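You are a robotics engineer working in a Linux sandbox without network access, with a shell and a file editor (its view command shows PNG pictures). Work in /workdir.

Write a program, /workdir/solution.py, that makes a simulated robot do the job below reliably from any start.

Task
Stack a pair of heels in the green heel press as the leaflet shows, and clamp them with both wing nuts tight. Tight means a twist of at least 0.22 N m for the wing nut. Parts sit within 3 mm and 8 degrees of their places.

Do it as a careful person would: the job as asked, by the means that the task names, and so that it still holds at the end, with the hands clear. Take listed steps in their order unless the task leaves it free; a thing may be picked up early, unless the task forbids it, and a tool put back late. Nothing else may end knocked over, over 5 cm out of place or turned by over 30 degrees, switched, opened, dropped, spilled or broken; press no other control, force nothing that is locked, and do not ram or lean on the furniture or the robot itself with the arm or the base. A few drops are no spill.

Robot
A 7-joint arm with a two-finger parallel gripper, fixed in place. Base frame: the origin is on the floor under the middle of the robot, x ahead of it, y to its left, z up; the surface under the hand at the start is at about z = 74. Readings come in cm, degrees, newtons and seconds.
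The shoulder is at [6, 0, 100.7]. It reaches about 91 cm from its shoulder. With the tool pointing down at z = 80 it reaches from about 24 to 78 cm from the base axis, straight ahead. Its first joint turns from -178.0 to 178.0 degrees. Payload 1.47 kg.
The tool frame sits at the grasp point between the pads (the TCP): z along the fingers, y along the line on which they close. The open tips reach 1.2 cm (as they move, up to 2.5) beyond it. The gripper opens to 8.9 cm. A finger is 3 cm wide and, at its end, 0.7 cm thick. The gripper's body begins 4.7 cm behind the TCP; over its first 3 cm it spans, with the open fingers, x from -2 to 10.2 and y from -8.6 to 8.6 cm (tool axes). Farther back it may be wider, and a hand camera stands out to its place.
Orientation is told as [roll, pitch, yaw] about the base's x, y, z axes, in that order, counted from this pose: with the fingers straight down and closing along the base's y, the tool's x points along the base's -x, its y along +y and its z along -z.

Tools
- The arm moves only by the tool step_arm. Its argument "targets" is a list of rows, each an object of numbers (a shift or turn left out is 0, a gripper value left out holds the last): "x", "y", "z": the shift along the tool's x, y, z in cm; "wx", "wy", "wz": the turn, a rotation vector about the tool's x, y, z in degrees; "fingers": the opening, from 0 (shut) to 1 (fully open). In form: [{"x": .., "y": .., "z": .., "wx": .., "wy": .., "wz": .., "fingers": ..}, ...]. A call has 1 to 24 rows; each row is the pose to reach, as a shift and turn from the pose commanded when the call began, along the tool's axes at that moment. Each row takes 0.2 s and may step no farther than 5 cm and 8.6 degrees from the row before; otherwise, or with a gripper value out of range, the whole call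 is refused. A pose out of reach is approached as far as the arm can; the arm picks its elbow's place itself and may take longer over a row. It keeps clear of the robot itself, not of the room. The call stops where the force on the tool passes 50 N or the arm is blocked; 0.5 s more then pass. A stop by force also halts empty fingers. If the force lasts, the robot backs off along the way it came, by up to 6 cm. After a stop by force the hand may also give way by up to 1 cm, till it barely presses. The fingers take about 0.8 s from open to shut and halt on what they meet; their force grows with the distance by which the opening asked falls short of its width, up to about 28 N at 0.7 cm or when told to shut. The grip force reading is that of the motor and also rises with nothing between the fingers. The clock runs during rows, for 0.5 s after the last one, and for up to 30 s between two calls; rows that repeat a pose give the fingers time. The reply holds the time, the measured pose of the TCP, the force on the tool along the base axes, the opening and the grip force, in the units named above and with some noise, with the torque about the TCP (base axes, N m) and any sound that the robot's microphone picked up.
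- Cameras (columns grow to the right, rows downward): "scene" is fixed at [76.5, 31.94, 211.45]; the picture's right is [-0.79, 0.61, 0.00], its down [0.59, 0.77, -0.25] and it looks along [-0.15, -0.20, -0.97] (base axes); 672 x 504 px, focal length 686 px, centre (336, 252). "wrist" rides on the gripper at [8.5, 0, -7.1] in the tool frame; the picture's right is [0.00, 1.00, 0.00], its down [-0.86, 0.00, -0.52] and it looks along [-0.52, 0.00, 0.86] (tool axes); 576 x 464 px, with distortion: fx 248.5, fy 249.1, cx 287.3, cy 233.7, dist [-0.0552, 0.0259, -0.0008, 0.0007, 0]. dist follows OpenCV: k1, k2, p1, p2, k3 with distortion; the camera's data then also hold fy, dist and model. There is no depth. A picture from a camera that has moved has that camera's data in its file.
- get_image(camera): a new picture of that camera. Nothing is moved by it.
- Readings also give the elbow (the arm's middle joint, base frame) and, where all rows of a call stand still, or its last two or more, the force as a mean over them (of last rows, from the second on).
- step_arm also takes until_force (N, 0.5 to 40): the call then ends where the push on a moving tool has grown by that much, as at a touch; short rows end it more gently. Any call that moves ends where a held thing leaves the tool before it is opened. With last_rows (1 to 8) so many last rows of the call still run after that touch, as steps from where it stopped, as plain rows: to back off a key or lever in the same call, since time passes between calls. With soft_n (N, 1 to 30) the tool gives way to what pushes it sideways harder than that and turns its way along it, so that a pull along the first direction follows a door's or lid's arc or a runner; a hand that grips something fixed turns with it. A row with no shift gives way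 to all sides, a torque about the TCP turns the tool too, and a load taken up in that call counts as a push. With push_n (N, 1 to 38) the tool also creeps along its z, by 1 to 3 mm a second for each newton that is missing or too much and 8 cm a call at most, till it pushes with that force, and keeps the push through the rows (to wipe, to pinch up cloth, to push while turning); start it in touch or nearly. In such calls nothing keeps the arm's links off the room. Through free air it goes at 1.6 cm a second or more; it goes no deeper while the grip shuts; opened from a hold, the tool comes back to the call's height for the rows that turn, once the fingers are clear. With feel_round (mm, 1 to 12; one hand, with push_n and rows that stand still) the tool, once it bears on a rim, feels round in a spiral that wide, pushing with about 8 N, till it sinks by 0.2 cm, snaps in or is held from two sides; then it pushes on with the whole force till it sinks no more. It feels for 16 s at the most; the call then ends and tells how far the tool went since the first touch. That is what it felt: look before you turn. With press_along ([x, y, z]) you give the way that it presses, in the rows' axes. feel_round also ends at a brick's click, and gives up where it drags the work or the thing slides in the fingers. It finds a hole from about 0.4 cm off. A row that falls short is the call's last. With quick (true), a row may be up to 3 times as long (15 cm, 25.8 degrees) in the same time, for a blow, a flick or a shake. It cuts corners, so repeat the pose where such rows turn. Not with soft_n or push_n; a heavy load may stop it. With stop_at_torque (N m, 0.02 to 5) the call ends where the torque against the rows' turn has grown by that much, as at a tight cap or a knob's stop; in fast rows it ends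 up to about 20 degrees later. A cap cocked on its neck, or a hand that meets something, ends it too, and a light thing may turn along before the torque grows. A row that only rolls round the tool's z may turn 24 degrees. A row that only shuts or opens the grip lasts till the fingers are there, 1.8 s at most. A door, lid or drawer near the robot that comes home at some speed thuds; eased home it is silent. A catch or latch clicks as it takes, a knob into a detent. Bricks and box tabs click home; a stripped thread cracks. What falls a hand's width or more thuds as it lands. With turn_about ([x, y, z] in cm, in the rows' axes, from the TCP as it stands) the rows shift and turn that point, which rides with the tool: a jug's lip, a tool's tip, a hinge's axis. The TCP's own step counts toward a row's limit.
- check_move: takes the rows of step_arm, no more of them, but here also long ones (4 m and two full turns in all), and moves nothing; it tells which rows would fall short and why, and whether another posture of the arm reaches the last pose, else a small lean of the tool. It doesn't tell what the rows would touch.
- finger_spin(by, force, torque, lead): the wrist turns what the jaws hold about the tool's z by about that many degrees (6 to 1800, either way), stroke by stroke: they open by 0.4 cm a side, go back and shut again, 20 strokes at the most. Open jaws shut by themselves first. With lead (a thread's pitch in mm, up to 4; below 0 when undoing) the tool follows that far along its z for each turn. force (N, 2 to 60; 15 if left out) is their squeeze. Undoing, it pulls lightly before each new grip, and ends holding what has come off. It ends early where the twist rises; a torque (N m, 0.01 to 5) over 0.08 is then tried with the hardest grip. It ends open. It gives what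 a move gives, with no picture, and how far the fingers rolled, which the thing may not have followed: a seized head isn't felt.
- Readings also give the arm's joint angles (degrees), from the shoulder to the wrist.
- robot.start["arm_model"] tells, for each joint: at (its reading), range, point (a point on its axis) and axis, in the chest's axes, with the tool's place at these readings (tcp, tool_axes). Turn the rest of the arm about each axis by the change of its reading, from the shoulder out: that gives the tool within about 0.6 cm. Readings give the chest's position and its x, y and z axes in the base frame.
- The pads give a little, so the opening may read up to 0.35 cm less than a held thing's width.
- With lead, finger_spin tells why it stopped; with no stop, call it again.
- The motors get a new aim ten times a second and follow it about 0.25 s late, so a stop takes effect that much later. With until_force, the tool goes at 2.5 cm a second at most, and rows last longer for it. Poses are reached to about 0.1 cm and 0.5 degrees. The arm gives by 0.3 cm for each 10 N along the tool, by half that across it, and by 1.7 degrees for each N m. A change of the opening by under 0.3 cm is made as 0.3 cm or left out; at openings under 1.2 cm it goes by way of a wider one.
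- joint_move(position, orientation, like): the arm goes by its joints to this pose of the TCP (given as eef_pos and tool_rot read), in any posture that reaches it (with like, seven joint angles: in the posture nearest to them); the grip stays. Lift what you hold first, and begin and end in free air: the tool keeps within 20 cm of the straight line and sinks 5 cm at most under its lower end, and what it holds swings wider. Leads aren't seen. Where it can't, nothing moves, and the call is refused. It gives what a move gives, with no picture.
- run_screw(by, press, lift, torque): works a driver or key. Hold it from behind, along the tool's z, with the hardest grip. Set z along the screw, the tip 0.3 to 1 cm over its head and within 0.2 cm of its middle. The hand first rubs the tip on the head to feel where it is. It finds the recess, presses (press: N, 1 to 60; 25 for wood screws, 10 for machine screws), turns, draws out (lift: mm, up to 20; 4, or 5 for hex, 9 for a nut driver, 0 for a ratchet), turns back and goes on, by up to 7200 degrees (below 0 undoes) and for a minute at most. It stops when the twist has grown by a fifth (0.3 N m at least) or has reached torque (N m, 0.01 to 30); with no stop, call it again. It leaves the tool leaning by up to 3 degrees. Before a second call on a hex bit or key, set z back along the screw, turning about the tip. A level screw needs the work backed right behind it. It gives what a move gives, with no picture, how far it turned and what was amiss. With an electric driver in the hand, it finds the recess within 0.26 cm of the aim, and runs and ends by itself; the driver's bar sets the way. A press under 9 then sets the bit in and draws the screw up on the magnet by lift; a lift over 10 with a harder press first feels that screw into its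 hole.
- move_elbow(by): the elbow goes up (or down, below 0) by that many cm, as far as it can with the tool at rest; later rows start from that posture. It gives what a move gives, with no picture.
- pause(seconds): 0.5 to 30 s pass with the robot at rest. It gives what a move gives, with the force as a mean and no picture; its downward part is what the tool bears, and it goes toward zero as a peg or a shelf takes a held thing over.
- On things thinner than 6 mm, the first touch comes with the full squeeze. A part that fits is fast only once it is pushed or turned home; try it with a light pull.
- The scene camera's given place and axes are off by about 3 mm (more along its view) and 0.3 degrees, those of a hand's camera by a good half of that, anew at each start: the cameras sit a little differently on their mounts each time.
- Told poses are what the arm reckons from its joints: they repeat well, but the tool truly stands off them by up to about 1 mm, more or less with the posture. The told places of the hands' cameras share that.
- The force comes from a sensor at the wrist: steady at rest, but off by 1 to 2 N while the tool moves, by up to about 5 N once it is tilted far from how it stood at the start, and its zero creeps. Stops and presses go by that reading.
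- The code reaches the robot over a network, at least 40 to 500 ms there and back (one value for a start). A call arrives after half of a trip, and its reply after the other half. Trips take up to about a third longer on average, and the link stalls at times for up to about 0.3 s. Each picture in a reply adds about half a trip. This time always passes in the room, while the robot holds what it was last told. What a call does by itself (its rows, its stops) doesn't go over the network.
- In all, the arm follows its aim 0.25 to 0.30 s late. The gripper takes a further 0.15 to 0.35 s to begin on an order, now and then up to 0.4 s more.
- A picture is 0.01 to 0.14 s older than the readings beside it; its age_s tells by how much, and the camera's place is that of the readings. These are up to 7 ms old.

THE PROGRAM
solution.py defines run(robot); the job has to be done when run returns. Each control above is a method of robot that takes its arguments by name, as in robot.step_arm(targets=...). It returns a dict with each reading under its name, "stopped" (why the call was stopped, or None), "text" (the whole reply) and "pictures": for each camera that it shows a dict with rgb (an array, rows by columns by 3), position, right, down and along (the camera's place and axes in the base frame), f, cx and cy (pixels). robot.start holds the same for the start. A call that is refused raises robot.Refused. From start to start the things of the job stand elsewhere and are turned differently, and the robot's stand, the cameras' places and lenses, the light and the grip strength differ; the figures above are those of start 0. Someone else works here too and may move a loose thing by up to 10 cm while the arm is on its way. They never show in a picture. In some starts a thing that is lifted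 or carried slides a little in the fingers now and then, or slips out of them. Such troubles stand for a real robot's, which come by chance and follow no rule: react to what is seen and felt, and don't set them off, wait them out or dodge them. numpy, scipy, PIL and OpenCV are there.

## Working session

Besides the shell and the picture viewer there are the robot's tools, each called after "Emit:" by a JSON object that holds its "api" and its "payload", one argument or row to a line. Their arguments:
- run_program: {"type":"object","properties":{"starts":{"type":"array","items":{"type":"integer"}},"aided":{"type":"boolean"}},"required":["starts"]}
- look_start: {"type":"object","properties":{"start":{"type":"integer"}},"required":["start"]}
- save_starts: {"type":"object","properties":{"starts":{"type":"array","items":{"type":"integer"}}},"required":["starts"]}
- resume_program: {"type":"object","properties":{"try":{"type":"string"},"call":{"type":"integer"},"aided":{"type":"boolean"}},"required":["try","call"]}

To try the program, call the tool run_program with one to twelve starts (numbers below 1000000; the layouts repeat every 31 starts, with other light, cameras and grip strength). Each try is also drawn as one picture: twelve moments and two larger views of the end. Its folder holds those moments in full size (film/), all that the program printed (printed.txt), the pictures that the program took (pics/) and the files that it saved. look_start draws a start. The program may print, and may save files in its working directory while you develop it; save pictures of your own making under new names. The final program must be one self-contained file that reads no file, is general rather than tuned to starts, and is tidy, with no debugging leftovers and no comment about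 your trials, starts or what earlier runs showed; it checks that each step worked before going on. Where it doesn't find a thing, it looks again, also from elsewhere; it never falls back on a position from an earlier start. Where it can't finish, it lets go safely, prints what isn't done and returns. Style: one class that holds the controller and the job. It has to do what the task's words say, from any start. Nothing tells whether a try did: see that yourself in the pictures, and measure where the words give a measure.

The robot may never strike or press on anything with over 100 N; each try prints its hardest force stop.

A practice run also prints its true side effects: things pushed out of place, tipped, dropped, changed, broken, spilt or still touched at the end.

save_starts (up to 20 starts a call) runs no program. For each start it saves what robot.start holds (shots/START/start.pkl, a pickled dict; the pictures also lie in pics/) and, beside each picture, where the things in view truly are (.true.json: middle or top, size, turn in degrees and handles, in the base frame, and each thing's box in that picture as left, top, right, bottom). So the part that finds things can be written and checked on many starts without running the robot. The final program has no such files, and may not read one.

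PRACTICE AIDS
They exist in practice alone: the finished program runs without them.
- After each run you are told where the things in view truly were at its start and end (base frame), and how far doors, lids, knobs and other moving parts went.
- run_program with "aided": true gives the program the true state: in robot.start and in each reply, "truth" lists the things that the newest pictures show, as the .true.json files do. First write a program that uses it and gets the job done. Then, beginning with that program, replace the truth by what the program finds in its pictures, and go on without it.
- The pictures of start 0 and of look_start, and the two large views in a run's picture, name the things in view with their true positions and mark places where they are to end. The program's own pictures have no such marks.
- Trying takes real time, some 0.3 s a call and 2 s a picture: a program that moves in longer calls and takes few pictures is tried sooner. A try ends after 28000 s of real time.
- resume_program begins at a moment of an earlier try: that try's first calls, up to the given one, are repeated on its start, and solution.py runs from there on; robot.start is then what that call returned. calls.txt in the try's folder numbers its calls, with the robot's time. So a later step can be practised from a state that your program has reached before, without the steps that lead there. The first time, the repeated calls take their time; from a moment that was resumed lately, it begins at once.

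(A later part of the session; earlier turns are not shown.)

View /workdir/v/a.png

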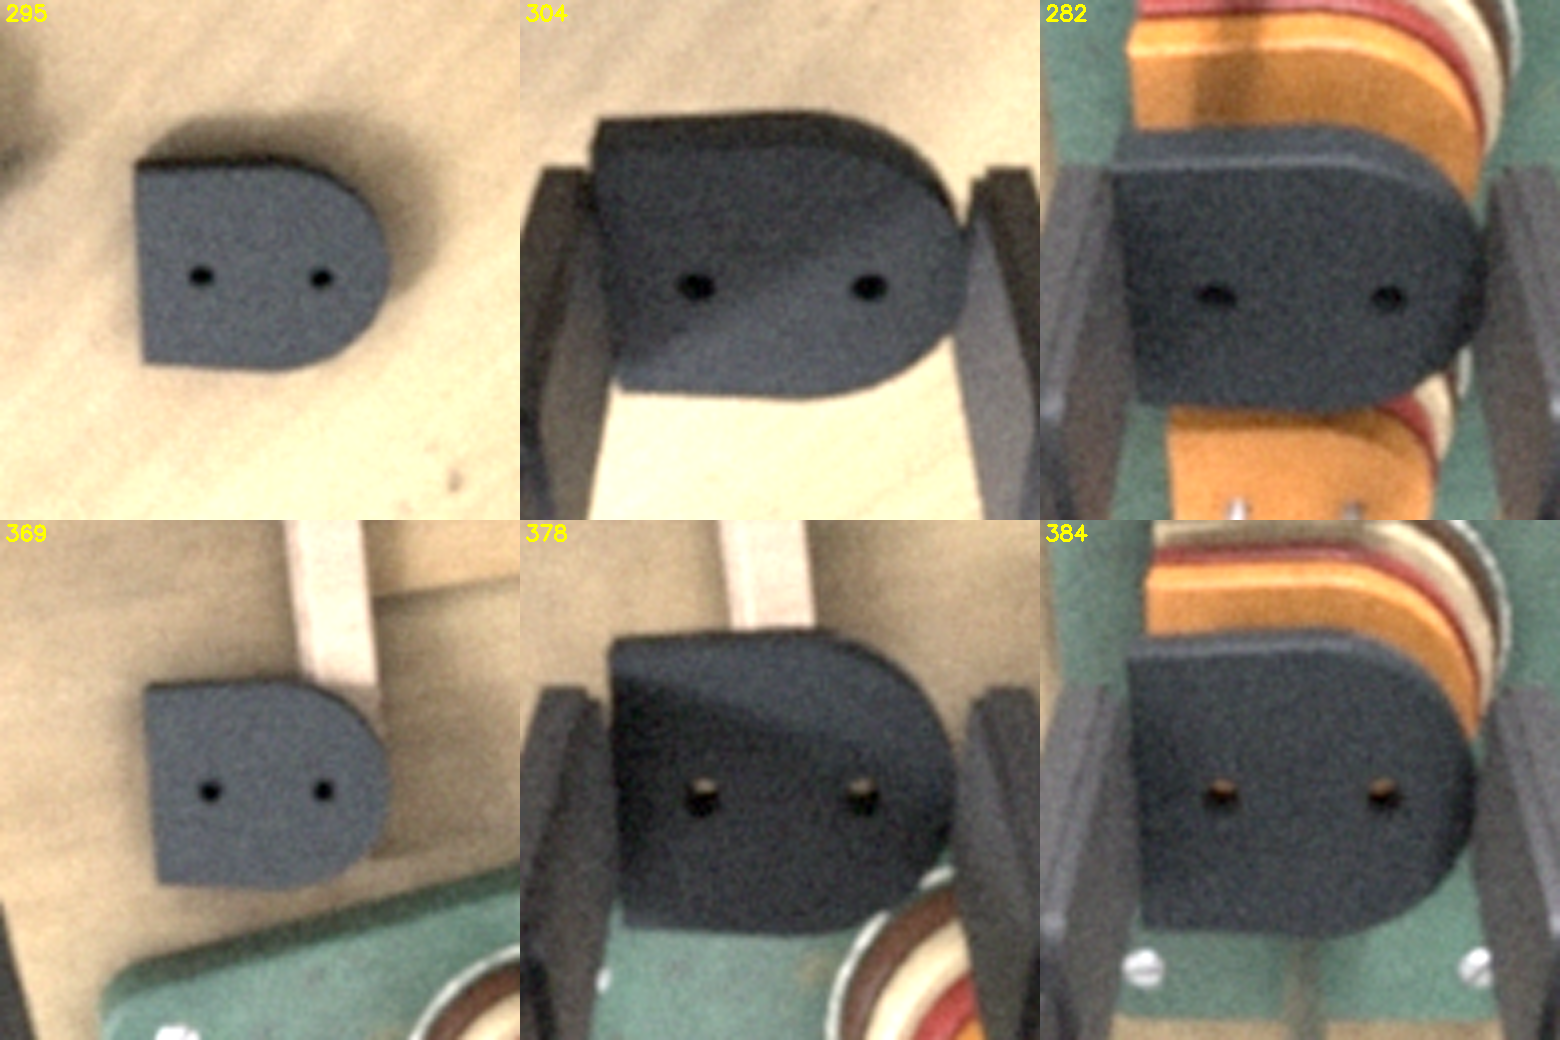

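```bash
cd /workdir && sed -n 1,520p src/f_job.py
```

```text
# -------------------------------------------------------------------------------- job

MAP_CELL, MAP_HALF = 0.5, 100
SURVEY_PLACES = ((17, 8), (17, -15), (-17, -15), (-17, 8))
FARTHER_PLACES = ((0, 9), (0, -14), (-27, 20), (27, 20), (28, -5), (-32, -3), (0, -30),
                  (-26, -28), (24, -28))
Mishap = RuntimeError  # raised by a step that did not work


class HeelPressJob:
    """The controller of the arm and the job that it does."""

    def __init__(self, robot):
        self.robot = robot
        self.mount, self.chance = np.eye(4), np.random.default_rng(0)
        self.press = self.rack = self.held = None
        self.leaflets, self.loose, self.stacked = [], [], []
        self.bad_grasps, self.trail, self.falls, self.clamped = [], [], {}, False
        self.bare = np.zeros((int(2 * MAP_HALF / MAP_CELL) + 1,) * 2, np.int8)
        self.clutter = self.bare < 0
        self.note(robot.start)

    # ---- controller

    def note(self, reply):
        """Take over the readings of a reply; tell why its call was stopped, if it was."""
        axes = Rotation.from_euler("xyz", reply["tool_rot"], degrees=True).as_matrix()
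        self.tool = frame(axes, reply["eef_pos"]) @ TOOL_DOWN
        self.joints = np.array(reply["joint angles"], float)
        self.opening = reply["grip_width"]
        self.force = np.array(reply["wrist_force"], float)
        self.torque = np.array(reply["wrist_torque"], float)
        if self.held is not None and (self.opening < self.held.width * 0.6 - 0.2
                                      or "left the tool" in (reply["stopped"] or "")):
            lost, self.held = self.held, None
            self.set_fingers(lost.width + 0.5)
            self.lose(unseen(lost.kind, self.tool @ lost.grip),
                      f"the {lost.kind} slipped out of the fingers")
        return reply["stopped"]

    def run_rows(self, steps, opening=None, **options):
        """Go through shifts and turns, given in the tool's own axes, in one call."""
        rows = [dict(zip(("x", "y", "z", "wx", "wy", "wz"), map(float, step))) for step in steps]
        if opening is not None:
            for row in rows:
                row["fingers"] = float(np.clip(opening / FULL_OPENING, 0, 1))
        try:
            return self.note(self.robot.step_arm(targets=rows, **options))
        except self.robot.Refused as refusal:
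            raise Mishap(f"a move was refused ({refusal})") from None

    def glide(self, goal, step=2.0, **options):
        """Move straight to a tool pose; tell why it stopped short, if it did."""
        while True:
            way = untwist(inverse(self.tool) @ goal)
            count = int(max(np.linalg.norm(way[:3]) / step, np.linalg.norm(way[3:]) / 7)) + 1
            shares = np.minimum(np.arange(1, min(count + 1, 24) + 1) / count, 1)
            stopped = self.run_rows(shares[:, None] * way, **options)
            if stopped or count <= 24:
                return stopped

    def lower(self, height, step, force):
        """Bring the tool straight down to a height; tell whether it met something first."""
        return bool(self.glide(raised(self.tool, height - self.tool[2, 3]), step,
                               until_force=force))

    def rise(self, height):
        self.glide(raised(self.tool, height), 1.5)

    def set_fingers(self, opening):
        self.run_rows(np.zeros((1, 6)), opening)

    def move_joints(self, joints):
        """Go straight to a posture by the joints; tell whether the robot agreed to it."""
        path = tool_path(self.joints, joints)
        swing = np.linalg.norm(path - np.linspace(path[0], path[-1], 9), axis=1).max()
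        if swing > 14 or path[:, 2].min() < min(path[0, 2], path[-1, 2]) - 3:
            return self.move_joints((self.joints + joints) / 2) and self.move_joints(joints)
        goal = forward(joints)
        angles = Rotation.from_matrix((goal @ TOOL_DOWN)[:3, :3]).as_euler("xyz", degrees=True)
        try:
            reply = self.robot.joint_move(position=goal[:3, 3].tolist(),
                                          orientation=angles.tolist(), like=joints.tolist())
        except self.robot.Refused:
            return False
        if self.note(reply):
            raise Mishap("the arm was stopped on its way")
        return True

    def obstacles(self, without=()):
        """All that is known to stand on the bench, and the robot's own column."""
        solids = [solid(prism(circle(SHOULDER[:2], 7.5), BENCH_Z, SHOULDER[2] + 5))]
        if self.press is None:
            return bundle([solid(prism(rectangle(200, 200), BENCH_Z, BENCH_Z + 28))])
        solids += solids_of(PRESS, self.press)
        if self.rack is not None:
            solids += solids_of(RACK, self.rack)
        for card in self.leaflets:
            solids += solids_of(LEAFLET, card)
            solids.append(solid(carry(card, box((-150, 150), (20, 90), (0, 100)))))
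        for part in self.loose + self.stacked:
            if not any(part is other for other in without):
                solids += solids_of(part.kind, part.pose)
        return bundle(solids)

    def clearance(self, joints, obstacles):
        """The least gap round the arm, the fingers and what they hold, in a posture."""
        points = finger_probes(self.opening)
        if self.held is not None:
            points = np.r_[points, carry(self.held.grip, MODELS[self.held.kind].skin)]
        points = carry(forward(joints), points)
        return min(gaps(points, obstacles).min(), points[:, 2].min() - BENCH_Z,
                   arm_gap(joints, obstacles) + 0.5)

    def route(self, goal, detour):
        """Postures that lead to a goal posture clear of everything, or None."""
        obstacles = self.obstacles()
        ends = [self.clearance(joints, obstacles) for joints in (self.joints, goal)]

        def clear(first, last, margin):
            count = int(abs(last - first).max() / 2.5) + 3
            return all(self.clearance(joints, obstacles) > margin
                       for joints in np.linspace(first, last, count)[1:-1])

        def ways_up(joints, margin):
            tool = forward(joints)
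            inward = unit((SHOULDER - tool[:3, 3]) * (1, 1, 0))
            ways = [(0, [])]
            for height, pull in product((4, 8, 14, 22, 30), (0, 0.4)):
                via = posture(shift(*(height * (UP + pull * inward))) @ tool, joints)
                if (via is not None and abs(via - joints).max() < 70 and ways[-1][0] < height
                        and clear(joints, via, min(margin - 0.3, 1.5))):
                    ways.append((height, [via]))
            return ways

        if not detour and min(ends) > 1 and clear(self.joints, goal, min(min(ends) - 0.1, 2.0)):
            return [goal]
        outs, backs = ways_up(self.joints, ends[0]), ways_up(goal, ends[1])
        for (_, out), (_, back) in sorted(product(outs, backs), key=lambda p: p[0][0] + p[1][0]):
            if not detour and clear(([self.joints] + out)[-1], (back + [goal])[0], 1.8):
                return out + back + [goal]
        routes = []
        for spread in np.linspace(5, 45, 150):
            out, back = (ways[self.chance.integers(len(ways))][1] for ways in (outs, backs))
            first, last = ([self.joints] + out)[-1], (back + [goal])[0]
            via = (first + (last - first) * self.chance.random(7)
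                   + self.chance.normal(0, spread, 7) * (1, 0.6, 0.3, 0.6, 0.3, 0.3, 0))
            via = via.clip(*JOINT_RANGE.T)
            if (len(routes) < 8 and self.clearance(via, obstacles) > 5
                    and clear(first, via, 1.8) and clear(via, last, 1.8)):
                routes.append(out + [via] + back + [goal])
        return min(routes, key=lambda route: path_length([self.joints] + route), default=None)

    def travel(self, goal):
        """Go to a posture by a clear route; tell whether that could be done.

        Where there is none, the arm first goes back along the way it last came.
        """
        refused = False
        for _ in range(0 if goal is None else 7):
            route = self.route(goal, refused)
            if route is not None:
                self.trail = [self.joints] + route[:-1]
                if all(self.move_joints(joints) for joints in route):
                    return True
                refused, self.trail = True, []
            elif not (self.trail and self.can_retrace() and self.move_joints(self.trail.pop())):
                break
        return False

    def can_retrace(self):
        obstacles = self.obstacles()
        return all(self.clearance(joints, obstacles) > 0.5
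                   for joints in np.linspace(self.joints, self.trail[-1], 30)[5:])

    # ---- looking

    def picture(self):
        reply = self.robot.get_image(camera="wrist")
        return make_view(reply["pictures"]["wrist"], self.mount, self.tool, self.opening)

    def scene_picture(self):
        return make_view(self.robot.get_image(camera="scene")["pictures"]["scene"])

    def aim_camera(self, target, distance, yaws=range(0, 360, 30), leans=(31, 15, 45, 0)):
        """Bring the wrist camera to look at a point; tell whether that could be done."""
        obstacles, options = self.obstacles(), []
        for yaw, lean in product(yaws, leans):
            tool = hand(yaw, lean)
            tool[:3, 3] = target - carry(tool, CAMERA_AT + distance * CAMERA_LOOK)
            joints = posture(tool)
            if joints is not None and self.clearance(joints, obstacles) > 2.5:
                options.append((strain(joints) + 0.3 * abs(joints - self.joints).max()
                                + 3 * abs(lean - leans[0]), joints))
        options.sort(key=lambda option: option[0])
        return any(self.travel(joints) for _, joints in options[:5])

    def find_press(self):
        """Find the press and the leaflets; then calibrate the wrist camera on the press."""
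        views = [make_view(self.robot.start["pictures"]["scene"]),
                 make_view(self.robot.start["pictures"]["wrist"], None, self.tool, self.opening)]
        elsewhere = [(45, 0), (35, -35), (35, 35), (0, -45), (0, 45)]
        while self.press is None:
            for guess in [pose for view in views for _, pose in spot_press(view)][:4]:
                if self.aim_camera(guess[:3, 3], 46):
                    views = [self.scene_picture(), self.picture()]
                    self.press = confirm_press(views[1], guess)
                if self.press is not None:
                    break
            else:
                if not elsewhere:
                    raise Mishap("the heel press was not found")
                self.aim_camera(np.r_[elsewhere.pop(0), BENCH_Z], 50)
                views = [self.scene_picture(), self.picture()]
        self.leaflets = spot_leaflets(views, self.press)
        plate, close = carry(self.press, (0, 0, PLATE_TOP)), []
        for yaw in heading(self.press) + np.array([0, 90, 180, 270]):
            if self.aim_camera(plate, 20, (yaw - 20, yaw, yaw + 20), (15, 0, 31)):
                close.append(self.picture())
        self.press = fit(views[1:] + close, PRESS, self.press, (0.5, 0.5, 0.15, 0, 0, 1),
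                         reaches=(7, 5, 4, 3, 2.5, 2, 2),
                         mount_spread=(0.2, 0.2, 0.25, 0.2, 0.2, 0.2))
        self.mount = inverse(views[1].told) @ views[1].eye
        for view in views[1:] + close:
            self.observe(view)

    def observe(self, view=None):
        """Bring what is known of the loose parts up to date with a wrist picture."""
        view = view or self.picture()
        centre = on_level(view, view.centre, BENCH_Z)
        half = min(view.eye[2, 3] - BENCH_Z + 6, 34)
        covered = [(LEAFLET, card) for card in self.leaflets] + [(PRESS, self.press)]
        covered += [(part.kind, part.pose)
                    for part in self.stacked + [part for part in self.loose if part.fallen]]
        if self.held is not None:
            covered.append((self.held.kind, self.tool @ self.held.grip))
        for kind, pose in covered:
            hide_thing(view, kind, pose)
        for x in [] if self.needed(BAR) else (-STUD_X, STUD_X):
            hide(view, carry(self.press, prism(circle((x, 0), 2.8), BAR_TOP, STUD_TOP + 2.5)))
        rest = copy(view)
        for kind, bottoms in ((CAUL, (0, RACK_TOP)), (BAR, (RACK_TOP, 0))):
            if self.needed(kind):
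                self.merge(view, [kind], spot_bars(view, kind, centre, half,
                                                   BENCH_Z + np.array(bottoms)))
        for part in self.parts(CAUL) + self.parts(BAR):
            hide_thing(rest, part.kind, part.pose)
        kinds = [kind for kind in LAYERS if self.needed(kind)]
        if kinds:
            self.merge(rest, kinds, spot_layers(rest, centre, half, BENCH_Z))
        self.merge(rest, [NUT], spot_nuts(rest, centre, half, BENCH_Z))
        self.find_rack(rest)
        self.map_bench(copy(rest), centre, half)

    def parts(self, kind):
        return [part for part in self.loose if part.kind == kind]

    def needed(self, kind):
        """How many parts of a kind should still be lying about."""
        taken = self.stacked + [self.held] * (self.held is not None)
        return WANTED[kind] - sum(part.kind == kind for part in taken)

    def merge(self, view, kinds, found):
        """Update the loose parts of some kinds with their sightings in one picture."""
        for kind in kinds:
            fresh = [part for part in found if part.kind == kind]
            for old in self.parts(kind):
                agree, seen = support(view, kind, old.pose)
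                new = next((part for part in fresh if apart(part.pose, old.pose) < 2), None)
                if new is not None:
                    fresh = [part for part in fresh if part is not new]
                    vars(old).update(vars(better_of(old, new)))
                elif seen > 0.7 and agree < 0.3 and not lingers(view, old):
                    self.forget(old)
            for new in fresh:
                known = self.parts(kind)
                if len(known) >= self.needed(kind) > 0:
                    old = min(known, key=lambda part: apart(part.pose, new.pose))
                    if new.trust < min(old.trust, 0.7):
                        continue
                    self.forget(old)
                self.loose.append(new)

    def forget(self, part):
        self.loose = [other for other in self.loose if other is not part]

    def find_rack(self, view):
        """Follow the rest that the bar lies on."""
        guesses = [] if self.rack is None else [self.rack]
        for bar in self.parts(BAR):
            under = shift(*bar.pose[:2, 3], BENCH_Z) @ turn(Z, heading(bar.pose))
            guesses += sorted((under @ shift(y=side * RACK_AHEAD) for side in (-1, 1)),
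                              key=lambda pose: apart(pose, self.press))
        if self.rack is None and guesses:
            self.rack = guesses[0]
        rated = []
        for guess in guesses:
            pose = fit([view], RACK, guess, (0.3, 0.3, 0, 0, 0, 1.5))
            agree, seen = support(view, RACK, pose)
            if agree > 0.55 and seen > 0.3:
                rated.append((agree * seen, pose))
        if rated:
            self.rack = max(rated, key=lambda entry: entry[0])[1]

    def map_bench(self, view, centre, half):
        """Mark where a picture shows bare bench (1) and where something unknown (-1)."""
        for part in self.loose:
            hide_thing(view, part.kind, part.pose, 0.5)
        if self.rack is not None:
            hide_thing(view, RACK, self.rack, 0.5)
        middle = np.round(centre[:2] / MAP_CELL) * MAP_CELL
        tones, seen, points = plan_view(view, np.r_[middle, BENCH_Z], half, MAP_CELL)
        bare = looks_bare(tones, seen)
        seen &= (abs(points[..., :2]) < MAP_HALF).all(2)
        self.bare[self.map_cells(points[seen])] = np.where(bare[seen], 1, -1)
        bench = cv2.morphologyEx((self.bare > 0).astype(np.uint8), cv2.MORPH_OPEN, np.ones((7, 7)))
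        if bench.any():
            cv2.fillConvexPoly(bench, cv2.convexHull(cv2.findNonZero(bench)), 1)
        self.clutter = (cv2.erode(bench, np.ones((3, 3))) > 0) & (self.bare < 0)

    @staticmethod
    def map_cells(points):
        cells = np.round((points[..., :2].clip(-MAP_HALF, MAP_HALF) + MAP_HALF) / MAP_CELL)
        return cells[..., 1].astype(int), cells[..., 0].astype(int)

    def look_at(self, point, distance=30):
        if self.aim_camera(point, distance):
            self.observe()

    def survey(self):
        for place in SURVEY_PLACES:
            self.look_at(carry(self.press, (*place, 0)), 32)

    def all_known(self, kind):
        return len(self.parts(kind)) >= self.needed(kind)

    def search(self, kind):
        """Look from more places, under the caul and on the press, for the parts of a kind."""
        for caul in [] if self.all_known(kind) else self.parts(CAUL):
            if caul.pose[2, 3] > BENCH_Z + 0.2:
                self.move_away(caul)
        for place in FARTHER_PLACES + SURVEY_PLACES:
            if not self.all_known(kind):
                self.look_at(carry(self.press, (*place, 0)), 26)
        for place in [self.press, self.rack] + self.bad_grasps[-2:]:
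            if place is not None and not self.all_known(kind):
                self.hunt(kind, place)

    def hunt(self, kind, place):
        """Look from all sides for a part that may have fallen anyhow near a place."""
        centre, views = np.r_[place[:2, 3], BENCH_Z + 3], []
        for yaw in bearing(place) + self.chance.uniform(-30, 30) + np.array([-135, -45, 45, 135]):
            if self.aim_camera(centre, 32 if kind in (CAUL, BAR) else 25,
                               (yaw - 25, yaw, yaw + 25), (0, 12, 24)):
                self.set_fingers(FULL_OPENING)
                views.append(self.picture())
                self.observe(copy(views[-1]))
        if len(views) < 2:
            return
        for part in self.parts(kind):
            if apart(part.pose, place) < 14 and not (
                    lies_plainly(kind, part.pose) and borne_out(views, kind, part.pose) > 0.62):
                self.forget(part)
        while not self.all_known(kind):
            pose = spot_fallen(views, kind, centre, self.seats(kind), self.obstacles(), self.chance)
            if pose is None:
                break
            seats = [seat for seat in self.seats(kind) if alike(seat, pose, 0.35, 4)]
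            if seats and kind != NUT:
                self.stacked.append(SimpleNamespace(kind=kind, pose=seats[0]))
            else:
                self.loose.append(unseen(kind, pose, not lies_plainly(kind, pose)))

    def lose(self, part, why):
        """Break off a step after which a part has to be looked for anew."""
        self.falls[part.kind] = part.pose
        self.forget(part)
        raise Mishap(why)

    # ---- picking up and setting down

    def seats(self, kind):
        """The poses in which the next part of a kind may end."""
        taken = [part.pose for part in self.stacked if part.kind == kind]
        height = PLATE_TOP + LAYER_THICKNESS * (LAYERS.index(kind) if kind in LAYERS else 5)
        if kind in LAYERS:
            seats = [self.press @ shift(x, HEEL_Y, height) for x in (-HEEL_X, HEEL_X)]
        elif kind == NUT:
            seats = [self.press @ shift(x, 0, STUD_TOP) for x in (-STUD_X, STUD_X)]
        else:
            height += MODELS[CAUL].thickness * (kind == BAR)
            seats = [self.press @ shift(z=height) @ turn(Z, yaw) for yaw in (0, 180)]
        return [seat for seat in seats if all(apart(seat, pose) > 2 for pose in taken)]

    def best_seat(self, kind, grip, span, obstacles):
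        """The seat that is easiest to reach with a grip, with its posture and cost; or None."""
        options = []
        for seat in self.seats(kind):
            tool = seat @ inverse(grip)
            joints = working_posture(tool, obstacles, entry_height(kind, seat, self.press) + 2)
            drops = [drop for drop in (0, 0.3, 0.6)
                     if finger_gap(raised(tool, drop + 0.4), span + 1.2, obstacles) > 0.2]
            if joints is not None and drops:
                cost = (0.1 * strain(joints) + 3 * max(0, 2 - arm_gap(joints, obstacles))
                        + 25 * drops[0])
                options.append(SimpleNamespace(pose=seat, joints=joints, drop=drops[0], cost=cost))
        return min(options, key=lambda option: option.cost, default=None)

    def risk(self, joints, opening):
        """A cost for coming low over places where something unknown shows on the bench."""
        fingers = carry(forward(joints), finger_probes(opening))
        balls = arm_balls(joints)
        balls = balls[balls[:, 2] - balls[:, 3] < BENCH_Z + 8]
        rims = balls[:, None, :2] + balls[:, None, 3:] * circle((0, 0), 0.7, 6)
        points = np.r_[fingers[fingers[:, 2] < BENCH_Z + 4.5, :2], rims.reshape(-1, 2)]
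        return min(2 * self.clutter[self.map_cells(points)].sum(), 30)

    def best_grasp(self, kind, pose, grasps, obstacles):
        """The best of some grasps that fits in among the obstacles, or None."""
        if gaps(carry(pose, MODELS[kind].skin) + (0, 0, 0.5), obstacles).min() < -0.5:
            return None
        best = None
        for grasp in sorted(grasps, key=lambda g: g.cost + 40 * (not g.final)):
            cost = grasp.cost + 40 * (not grasp.final)
            if best is not None and cost >= best.cost:
                break
            for spare in (1.5, 1.1, 0.7):
                grasp.opening = min(grasp.span + spare, FULL_OPENING)
                if finger_gap(raised(grasp.tool, 0.3), grasp.opening, obstacles) > 0.2 + spare / 4:
                    break
            gap = min(finger_gap(grasp.tool, grasp.opening, obstacles),
                      finger_gap(grasp.tool, grasp.span, obstacles))
            fits = gap > 0.15 and tip_height(grasp.tool, grasp.span) > -0.2
            joints = working_posture(grasp.tool, obstacles) if fits else None
            if joints is None:
                continue
            cost += (10 * (1.5 - spare) + 25 * max(0, 0.6 - gap) + (strain(joints) / 17) ** 2
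                     + self.risk(joints, grasp.opening)
                     + 50 * sum(alike(grasp.tool, tool) for tool in self.bad_grasps))
            if grasp.final and kind != NUT:
                seat = self.best_seat(kind, inverse(grasp.tool) @ pose, grasp.span, obstacles)
                grasp.final = seat is not None
                cost += seat.cost if grasp.final else 40
            if best is None or cost < best.cost:
                best, grasp.cost, grasp.joints = grasp, cost, joints
        return best

    def plan_for(self, part, *without, bonus=10):
        """The grasp to take a part with, were some other parts not there; or None.

        Grasps that the hand already stands over get a bonus.
        """
        kind, pose, obstacles = part.kind, part.pose, self.obstacles((part,) + without)

        def best(grasps):
            for grasp in grasps:
                if apart(grasp.tool, self.tool) < 2.5:
                    grasp.cost -= bonus * alike(raised(grasp.tool, HOVER), self.tool)
            return self.best_grasp(kind, pose, grasps, obstacles)

        lows = [-0.5, -0.15, TIP_GAP, 0.27] if part.fallen else [TIP_GAP]
        plans = [best([grasp for low in lows for grasp in grasps_for(kind, pose, low)])]
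        if (part.fallen or kind not in (CAUL, BAR)) and (plans[0] is None or plans[0].cost > 75):
            if part.fallen:
                lows = [-0.4, *np.arange(0.27, np.ptp(heights(kind, pose)) - 0.3, 0.9)]
            plans += [best(makeshift_grasps(kind, pose, low)) for low in lows]
        return min(filter(None, plans), key=lambda plan: plan.cost, default=None)

    def pick(self, part):
        """Take up a part, after a last look at it from just above."""
        for looks in range(7):
            grasp = self.plan_for(part, bonus=10 * max(looks, 1))
            if grasp is None:
                self.drag(part)
                self.lose(part, f"there was no room to grip the {part.kind}")
            hover = raised(grasp.tool, HOVER)
            if alike(self.tool, hover):
                return self.close_on(part, grasp)
            if not self.travel(posture(hover, grasp.joints)):
                self.bad_grasps += [grasp.tool] * 2
                continue
            self.observe()
            if not any(part is other for other in self.loose):
                raise Mishap(f"the {part.kind} is no longer where it was")
        self.lose(part, f"the {part.kind} was not made out well enough")

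    def drag(self, part):
        """Press on a part with the fingertips and draw it a little way towards more room."""
        obstacles, skin = self.obstacles((part,)), carry(part.pose, MODELS[part.kind].skin)
        footprint, options = level(skin[:, :2], BENCH_Z - 3), []
        for way, yaw in product(level(circle((0, 0), 1, 16), 0), range(0, 360, 30)):
            tool = pinch(shift(*skin.mean(0)), yaw, 0, 0, 0, 0.3, 0).tool
            if all(finger_gap(shift(*far * way) @ tool, 0, obstacles) > 0.1 for far in range(4)):
                room = sum(gaps(footprint + far * way, obstacles).min() for far in range(1, 4))
                joints = working_posture(tool, obstacles)
                if joints is not None:
                    options.append((room - 0.02 * strain(joints) + self.chance.random(),
                                    way, tool, joints))
        for _, way, tool, joints in sorted(options, key=lambda option: -option[0])[:3]:
            if self.travel(posture(raised(tool, HOVER), joints)):
                self.set_fingers(0)
                self.lower(tool[2, 3] - 1, 0.25, 4)
                steps = np.arange(0, 3.5, 0.25)[:, None] * np.r_[way @ self.tool[:3, :3], 0, 0, 0]
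                self.run_rows(steps, push_n=8)
                part.pose = shift(*3 * way) @ part.pose
                return

    def close_on(self, part, grasp):
        self.glide(raised(grasp.tool, 3.5), opening=grasp.opening)
        self.set_fingers(grasp.opening)
        lowest = tip_height(grasp.tool, grasp.span)
        swing = (tip_reach(grasp.span - 0.2) - tip_reach(self.opening)) * -grasp.tool[2, 2]
        height = grasp.tool[2, 3]
        self.bad_grasps.append(grasp.tool)
        part.views, part.trust = [], 0.1
        blocked = self.glide(raised(grasp.tool, 0.3), 0.4, until_force=4)
        if not blocked and lowest < 0.4:
            if self.lower(height - lowest - swing - 0.5, 0.12, 4):
                height = self.tool[2, 3] + swing + lowest
            blocked = height > grasp.tool[2, 3] + 0.4
```

```bash
cd /workdir && sed -n 520,1000p src/f_job.py
```

```text
            blocked = height > grasp.tool[2, 3] + 0.4
        if blocked:
            self.lose(part, f"the fingers met something beside the {part.kind}")
        self.glide(raised(grasp.tool, height - grasp.tool[2, 3]))
        self.set_fingers(0)
        if not (0.25 if part.kind == NUT else grasp.span / 2) < self.opening < grasp.span + 0.8:
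            self.set_fingers(grasp.opening + 0.5)
            self.lose(part, f"the fingers missed the {part.kind}")
        self.forget(part)
        self.held = SimpleNamespace(kind=part.kind, width=self.opening, final=grasp.final,
                                    grip=inverse(grasp.tool) @ part.pose)
        self.rise(4.5)
        self.check_grip()
        self.bad_grasps.pop()

    def check_grip(self):
        """See how the part sits in the fingers; tell how far it has shifted since last seen."""
        held, view = self.held, self.picture()
        pose, agree = fit_in_hand(view, held.kind, self.tool, held.grip)
        if agree < 0.45:
            held.final = False
            return 0.0
        before, held.grip = held.grip, inverse(self.tool) @ pose
        return displacement(held.kind, before, held.grip)

    def resting_places(self, ways, margin):
        """Tool poses that lay the held part `margin` clear of all else, each with its rest."""
        kind, obstacles = self.held.kind, self.obstacles()
        room = cv2.distanceTransform((self.bare > 0).astype(np.uint8), cv2.DIST_L2, 3) * MAP_CELL
        places = box(np.arange(-70, 80, 2.5), np.arange(-70, 70, 2.5), (BENCH_Z,))
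        reach = np.linalg.norm((places - SHOULDER)[:, :2], axis=1)
        keep = (reach > 28) & (reach < 67) & (room[self.map_cells(places)] > 2)
        places, reach = places[keep], reach[keep]
        effort = (np.linalg.norm((places - self.tool[:3, 3])[:, :2], axis=1) + abs(reach - 48)
                  + 0.5 * np.linalg.norm(places - self.press[:3, 3], axis=1)
                  - 3 * np.minimum(room[self.map_cells(places)], 11))
        options = []
        for (cost, tool, rest), yaw in product(ways, range(0, 360, 15)):
            tool, rest = turn(Z, yaw) @ tool, turn(Z, yaw) @ rest
            points = places[:, None] + carry(rest, MODELS[kind].skin[::3]) * (1, 1, 0)
            costs = effort + cost + 0.05 * np.linalg.norm(untwist(inverse(self.tool) @ tool)[3:])
            options += [(costs[i], places[i], tool, rest)
                        for i in np.nonzero(room[self.map_cells(points)].min(1) > 0.7)[0]]
        for _, place, tool, rest in sorted(options, key=lambda option: option[0]):
            footprint = level((place + carry(rest, MODELS[kind].skin))[:, :2], BENCH_Z - 3)
            if gaps(footprint, obstacles).min() > margin:
                yield shift(*place) @ tool, shift(*place) @ rest

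    def ways_down(self, ways, margin, choosy):
        """Ways to set the held part down; if `choosy`, so that it can be taken up properly."""
        kind, obstacles, checks = self.held.kind, self.obstacles(), 0
        for tool, pose in islice(self.resting_places(ways, margin), 3000):
            if finger_gap(tool, self.opening + 1.6, obstacles) < 0.6:
                continue
            joints = working_posture(tool, obstacles, 4)
            if joints is None or self.risk(joints, self.opening) > 6:
                continue
            if choosy:
                checks += 1
                if checks > 250:
                    return
                grasps = [grasp for grasp in grasps_for(kind, pose) if grasp.final]
                again = strain(joints) < 60 and self.best_grasp(kind, pose, grasps, obstacles)
                if not again or again.cost > 30:
                    continue
            yield tool, pose, posture(raised(tool, 4), joints)

    def set_down(self):
        """Lay the held part on a free place of the bench, or else on whatever is under it."""
        held = self.held.kind, self.held.grip, self.opening
        proper, anyhow = releases(*held), [release_as_held(*held)]
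        for wishes in ((proper, 4.0, True), (proper, 1.2, True), (proper, 1.0, False),
                       (anyhow, 1.0, False)):
            for tool, pose, above in islice(self.ways_down(*wishes), 3):
                if self.travel(above):
                    return self.release_at(pose, tool)
        self.lower(BENCH_Z, 0.4, 4)
        part = unseen(self.held.kind, self.tool @ self.held.grip)
        self.let_go(1.6)
        self.lose(part, f"there was no free place for the {part.kind}")

    def release_at(self, pose, tool):
        if not self.glide(raised(tool, 0.7), 0.5, until_force=4):
            self.lower(tool[2, 3] - 1.0, 0.12, 4)
        kind = self.held.kind
        self.let_go(1.6)
        self.loose.append(unseen(kind, pose))
        self.rise(HOVER)
        self.observe()

    def let_go(self, spare):
        self.held = None
        self.set_fingers(self.opening + spare)

    def move_away(self, part, depth=0):
        """Set a part down elsewhere and look at the place where it lay."""
        place = part.pose[:3, 3].copy()
        self.take(part, depth)
        self.set_down()
        self.look_at(place, 26)

    def take(self, part, depth=0):
        """Pick up a part, first moving away a neighbour that blocks it."""
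        if self.plan_for(part) is None and depth < 2:
            near = sorted((other for other in self.loose if other is not part
                           and apart(other.pose, part.pose) < 17),
                          key=lambda other: apart(other.pose, part.pose) + 20 * (other.kind == BAR))
            for other in near:
                if self.plan_for(part, other) is not None:
                    self.move_away(other, depth + 1)
                    break
        self.pick(part)

    def fetch(self, kind):
        """Take up the part of a kind that is easiest to get."""
        plans = [(self.plan_for(part), part) for part in self.parts(kind)]
        _, part = min(plans, key=lambda p: p[0].cost - 1e3 * p[1].fallen if p[0] else 1e3)
        if kind == NUT and not part.fallen:
            self.inspect_nut(part)
            if is_rolled(part.pose) and self.press_wings(part):
                self.inspect_nut(part)
        self.take(part)

    def inspect_nut(self, nut):
        """Look at a nut along its bore, which shows how it lies."""
        yaws = heading(under_nut(nut.pose)) + np.array([90, -90, 60, -60, 120, -120])
        if self.aim_camera(carry(nut.pose, (0, 0, 1.15)), 18, yaws, (0, 12)):
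            self.observe()
        if not any(nut is part for part in self.loose):
            raise Mishap("the wing nut is no longer where it was")

    def press_wings(self, nut):
        """Tip both wings of a rolled nut onto the bench; tell whether there was room for it."""
        obstacles, wings = self.obstacles((nut,)), under_nut(nut.pose) @ shift(y=-0.65 - PAD_HALF)
        for yaw in (-90, 90):
            tool = pinch(wings, yaw, 0, 0, 2.7, 0.3, 0).tool
            joints = working_posture(tool, obstacles)
            if joints is None or finger_gap(tool, 2.7, obstacles) < 0.3:
                continue
            if self.travel(posture(raised(tool, HOVER), joints)):
                self.glide(raised(tool, 2.5), opening=2.7)
                self.glide(tool, 0.12, until_force=4)
                self.rise(HOVER)
                nut.views, nut.trust = [], 0.1
                return True
        return False

    # ---- mounting

    def line_up(self, seat, height):
        """Hold the part level above its seat, as it is seen to sit in the fingers now."""
        for _ in range(3):
            self.glide(raised(seat, height) @ inverse(self.held.grip))
            if self.check_grip() < 0.15:
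                break

    def feel_for_hole(self):
        """Press the held part down gently and slide it round until it sinks."""
        self.run_rows(np.zeros((3, 6)), push_n=6, feel_round=3,
                      press_along=(-self.tool[2, :3]).tolist())

    def thread_on(self, seat):
        """Bring the held part down over its pins or studs; tell whether it is home."""
        kind = self.held.kind
        entry = entry_height(kind, seat.pose, self.press)
        above = raised(seat.pose, entry + 2) @ inverse(self.held.grip)
        if not self.travel(posture(above, seat.joints)):
            return False
        for offset in SEARCH_OFFSETS[:3 if kind in LAYERS else None]:
            self.line_up(seat.pose, entry + 0.8)
            if not self.held.final:
                return False
            tool = shift(*offset) @ seat.pose @ inverse(self.held.grip)
            self.glide(raised(tool, entry + 0.35))
            if not self.glide(raised(tool, entry - 0.7), 0.08, until_force=3):
                break
            if kind in LAYERS:
                self.feel_for_hole()
                if self.tool[2, 3] < tool[2, 3] + entry - 0.6:
                    break
            self.rise(1.0)
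        else:
            return False
        nearly = tool[2, 3] + seat.drop + 0.4
        if self.tool[2, 3] < nearly or not self.lower(nearly, 0.35, 14):
            self.lower(nearly - 1.0, 0.1, 9)
        return self.tool[2, 3] < nearly

    def stack(self, kind):
        """One go at getting a flat part onto the press."""
        self.fetch(kind)
        seat = self.best_seat(kind, self.held.grip, self.opening, self.obstacles())
        if self.held.final and seat is not None and self.thread_on(seat):
            self.let_go(1.3)
            self.stacked.append(SimpleNamespace(kind=kind, pose=seat.pose))
            self.rise(HOVER)
            return self.check_seated(self.stacked[-1], [self.picture()])
        blocked = self.held.final and seat is not None and apart(self.tool, self.press) < 9
        self.put_aside()
        for part in self.uppermost() if blocked else []:
            self.check_seated(part, [])

    def uppermost(self):
        """The stacked parts on which nothing lies."""
        return [part for index, part in enumerate(self.stacked)
                if all(apart(part.pose, later.pose) > 5 for later in self.stacked[index + 1:])]

    def check_seated(self, part, views):
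        """Make sure that a stacked part lies on its seat; in doubt, look from the far side too."""
        for _ in range(2 - len(views)):
            if not views or seat_support(views, part) < 0.7:
                yaws = heading(self.tool) + np.arange(120, 241, 30)
                if self.aim_camera(part.pose[:3, 3], 22, yaws, (0, 12)):
                    self.set_fingers(FULL_OPENING)
                    views.append(self.picture())
        if views and seat_support(views, part) < 0.42:
            self.stacked = [other for other in self.stacked if other is not part]
            self.lose(part, f"the {part.kind} does not lie on its seat")

    def wrist_roll(self):
        return (bearing(self.tool) - heading(self.tool) + 180) % 360 - 180

    def roll_wrist(self, roll, step, **options):
        """Turn the hand about its own axis to a roll; tell why it stopped short, if it did."""
        angle = roll - self.wrist_roll()
        count = int(abs(angle) / step) + 1
        for calls in np.array_split(np.ones(count), count // 24 + 1):
            steps = np.cumsum(calls)[:, None] * (0, 0, 0, 0, 0, angle / count)
            stopped = self.run_rows(steps, **options)
            if stopped:
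                break
        return stopped

    def go_over_stud(self, stud, roll):
        joints = posture(on_stud(stud, 0, 5.5))
        if joints is None or not self.travel(np.r_[joints[:6], joints[6] + roll]):
            raise Mishap("a stud cannot be reached")

    def screw_on(self):
        """One go at getting a wing nut onto the thread of a free stud."""
        for part, stud in product(self.parts(NUT), self.seats(NUT)):
            if np.linalg.norm((part.pose - stud)[:3, 3]) < 0.9 and tilt(part.pose) < 12:
                self.take_on_stud(part, stud)
                self.catch_thread(stud, FIRST_TURN / 2)
                break
        else:
            self.fetch(NUT)
            stud = min(self.seats(NUT), key=lambda seat: apart(seat, self.tool))
            if self.held.final and self.held.width < 2 and self.set_on_stud(stud):
                self.catch_thread(stud, 0)
        self.put_aside()

    def take_on_stud(self, part, stud):
        """Grip a nut that was left standing on a stud."""
        self.forget(part)
        self.falls[NUT] = part.pose
        self.grip_hub(SimpleNamespace(stud=stud, roll=bearing(stud) - heading(part.pose)), -155)
        self.falls.clear()
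        self.held = SimpleNamespace(kind=NUT, width=self.opening, final=True,
                                    grip=inverse(self.tool) @ part.pose)

    def set_on_stud(self, stud):
        """Set the held nut on the tip of a stud; tell whether it bears there."""
        self.go_over_stud(stud, -155)
        seat = shift(*stud[:3, 3]) @ turn(Z, heading(self.tool @ self.held.grip))
        self.line_up(seat, 0.8)
        if not self.held.final or self.held.grip[2, 2] > -0.98:
            return False
        tool = seat @ inverse(self.held.grip)
        self.glide(raised(tool, 0.4))
        self.lower(tool[2, 3] - 0.8, 0.08, 3)
        self.feel_for_hole()
        return self.tool[2, 3] > tool[2, 3] - 0.9

    def catch_thread(self, stud, turned):
        """Turn the held nut, which was `turned` before; let go of it if it withstands a pull."""
        start = self.wrist_roll()
        self.roll_wrist(min(start + FIRST_TURN, 150), 8, push_n=6,
                        turn_about=self.held.grip[:3, 3].tolist())
        turned += self.wrist_roll() - start
        height = self.tool[2, 3]
        self.glide(raised(self.tool, 1.0), 0.08, until_force=10)
        if self.tool[2, 3] < height + 0.35:
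            self.stacked.append(SimpleNamespace(
                kind=NUT, stud=stud, pose=raised(stud, -0.8), roll=self.wrist_roll() - WING_PLAY,
                gap=STUD_TOP - BAR_TOP - LEAD_IN - THREAD_PITCH * turned / 360, snags=0))
            self.let_go(ROUND_THE_WINGS - self.opening)
            self.rise(HOVER)

    def grip_hub(self, nut, least_roll):
        """Wind the wrist back and grip a nut on its stud; give the torque read before gripping."""
        roll = least_roll + (nut.roll - least_roll) % 180
        tool = on_stud(nut.stud, roll)
        if apart(self.tool, tool) < 1 and self.tool[2, 3] < tool[2, 3] + 1:
            self.roll_wrist(roll, 23)
        else:
            self.clear_press()
            self.set_fingers(ROUND_THE_WINGS)
            self.go_over_stud(nut.stud, roll)
            if self.glide(raised(tool, 0.3), 0.5, until_force=5):
                raise Mishap("the fingers met something beside a stud")
        self.glide(tool)
        zero = self.torque[2]
        self.set_fingers(0)
        if abs(self.opening - 2 * HUB_RADIUS) > 0.6:
            self.set_fingers(ROUND_THE_WINGS)
            nut.roll += 70
            raise Mishap("the fingers did not close on the hub of a wing nut")
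        return zero

    def wind(self, end, torque, zero, step):
        """Roll the wrist on to `end`, slowly where it goes hard; tell whether it met the torque."""
        stopped = False
        for _ in range(30):
            if self.wrist_roll() > (150 if stopped else end - 2):
                break
            load = self.torque[2] - zero
            if stopped or load > FREE_RUNNING - 0.02:
                if self.roll_wrist(self.wrist_roll() + 16, 0.7,
                                   stop_at_torque=max(torque - load, 0.03)):
                    return True
                stopped = False
            else:
                stopped = self.roll_wrist(min(self.wrist_roll() + 23 * step, end), step,
                                          stop_at_torque=FREE_RUNNING)
        return False

    def stroke(self, nut, torque, angle):
        """Turn a nut by up to an angle; tell whether it came tight on its seat.

        `gap` counts down its way to where the bar should lie.
        """
        zero = self.grip_hub(nut, -120)
        start = self.wrist_roll()
        tight = self.wind(min(start + angle + WING_PLAY, 110), torque, zero,
                          12 if nut.gap > 0.1 else 2.5)
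        self.leave_nut(nut, start, -WING_PLAY)
        if tight and nut.gap > SEATED and nut.snags < 6:
            nut.snags += 1
            self.ease_off(nut)
            self.settle_caul()
            return False
        return tight

    def ease_off(self, nut):
        free = nut.gap + THREAD_PITCH / 2
        while nut.gap < free:
            self.grip_hub(nut, -30)
            start = self.wrist_roll()
            if self.roll_wrist(-150, 7):
                raise Mishap("a wing nut could not be eased off")
            self.leave_nut(nut, start, WING_PLAY)

    def leave_nut(self, nut, start, lag):
        """Let go of a nut that was turned from the wrist roll `start`, and count its turn."""
        nut.roll = self.wrist_roll() + lag
        nut.gap -= THREAD_PITCH * (nut.roll - start) / 360
        self.set_fingers(ROUND_THE_WINGS)

    def settle_caul(self):
        """Grip the caul, bear down and work it to and fro, in case an end is caught on its stud."""
        caul = next(part for part in self.stacked if part.kind == CAUL)
        width, phase = MODELS[CAUL].width, np.linspace(0, 2 * np.pi, 49)[1:]
        tools = [pinch(caul.pose, yaw, 0, 0, width, 0.3, 0).tool for yaw in (0, 180)]
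        options = [(tool, working_posture(tool, self.obstacles())) for tool in tools]
        self.clear_press()
        for tool, joints in sorted((option for option in options if option[1] is not None),
                                   key=lambda option: strain(option[1])):
            if self.travel(posture(raised(tool, HOVER), joints)):
                self.glide(raised(tool, 3), opening=width + 1.5)
                if not self.glide(tool, 0.4, until_force=4):
                    self.set_fingers(0)
                    stir = np.outer(np.sin(phase), (0.4, 0, 0, 0, 0, 0))
                    stir[:, Y] = 0.6 * np.sin(4 * phase)
                    for steps in np.split(stir, 2):
                        self.run_rows(steps, push_n=2)
                    self.set_fingers(width + 1.5)
                return self.rise(HOVER)

    def clamp(self):
        """Run both nuts down to just above the bar, then tighten them by turns."""
        nuts = [part for part in self.stacked[::-1] if part.kind == NUT]
        for nut in nuts:
            for _ in range(40):
                angle = (nut.gap - 0.05) / THREAD_PITCH * 360
                if angle < 15 or self.stroke(nut, TIGHT, angle):
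                    break
        for torque in (SNUG, TIGHT, TIGHT):
            for _ in range(14):
                nuts.reverse()
                if all([self.stroke(nut, torque, 60) for nut in nuts]):
                    break
            else:
                raise Mishap("the wing nuts did not come tight")
        self.clamped = True

    def put_aside(self):
        if self.held is not None:
            self.clear_press()
            self.set_down()

    def clear_press(self):
        """Rise until fingers and part are above the pins and studs, if they are among them."""
        if apart(self.tool, self.press) < 16:
            lowest = self.tool[2, 3] - 3
            self.rise(max(self.press[2, 3] + STUD_TOP + 1.5 - lowest, 0.5))

    # ---- the whole job

    def mount_next(self):
        kind = next(kind for kind in WANTED if self.needed(kind))
        if not self.parts(kind):
            self.search(kind)
        if not self.parts(kind):
            raise Mishap(f"no loose {kind} was found")
        if kind == NUT:
            self.screw_on()
        else:
            self.stack(kind)

    def persist(self, step, done, aim, goes=24):
        """Repeat a step until its aim is reached, backing off and looking after each mishap."""
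        troubled = False
        for goes_left in range(goes, -1, -1):
            try:
                if troubled:
                    self.recover()
                troubled = False
                if done():
                    return
                if goes_left:
                    step()
            except Mishap as mishap:
                print(f"Trying again: {mishap}.")
                troubled = True
        raise Mishap(f"could not {aim}")

    def recover(self):
        """Back off, empty the hand and find out where a part that fell is lying now."""
        self.rise(5)
        self.put_aside()
        self.observe()
        while self.falls:
            kind, place = self.falls.popitem()
            self.hunt(kind, place)
            if not self.all_known(kind):
                self.hunt(kind, place)

    def work(self):
        self.find_press()
        self.survey()
        for kind in LAYERS:
            self.persist(lambda: self.search(kind), lambda: self.all_known(kind),
                         f"find each {kind}", 3)
        for count in range(sum(WANTED.values())):
            self.persist(self.mount_next, lambda: len(self.stacked) > count, "mount the next part")
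        self.persist(self.clamp, lambda: self.clamped, "tighten the wing nuts")

    def run(self):
        try:
            self.work()
        except Mishap as mishap:
            left = [kind for kind in WANTED
                    if sum(part.kind == kind for part in self.stacked) < WANTED[kind]]
            print(f"Stopped: {mishap}. Not in place: {', '.join(left) or 'nothing'}. "
                  "The heels are not clamped.")
        for step in (self.put_aside, lambda: self.rise(15)):
            with suppress(Mishap):
                step()


def run(robot):
    HeelPressJob(robot).run()
```

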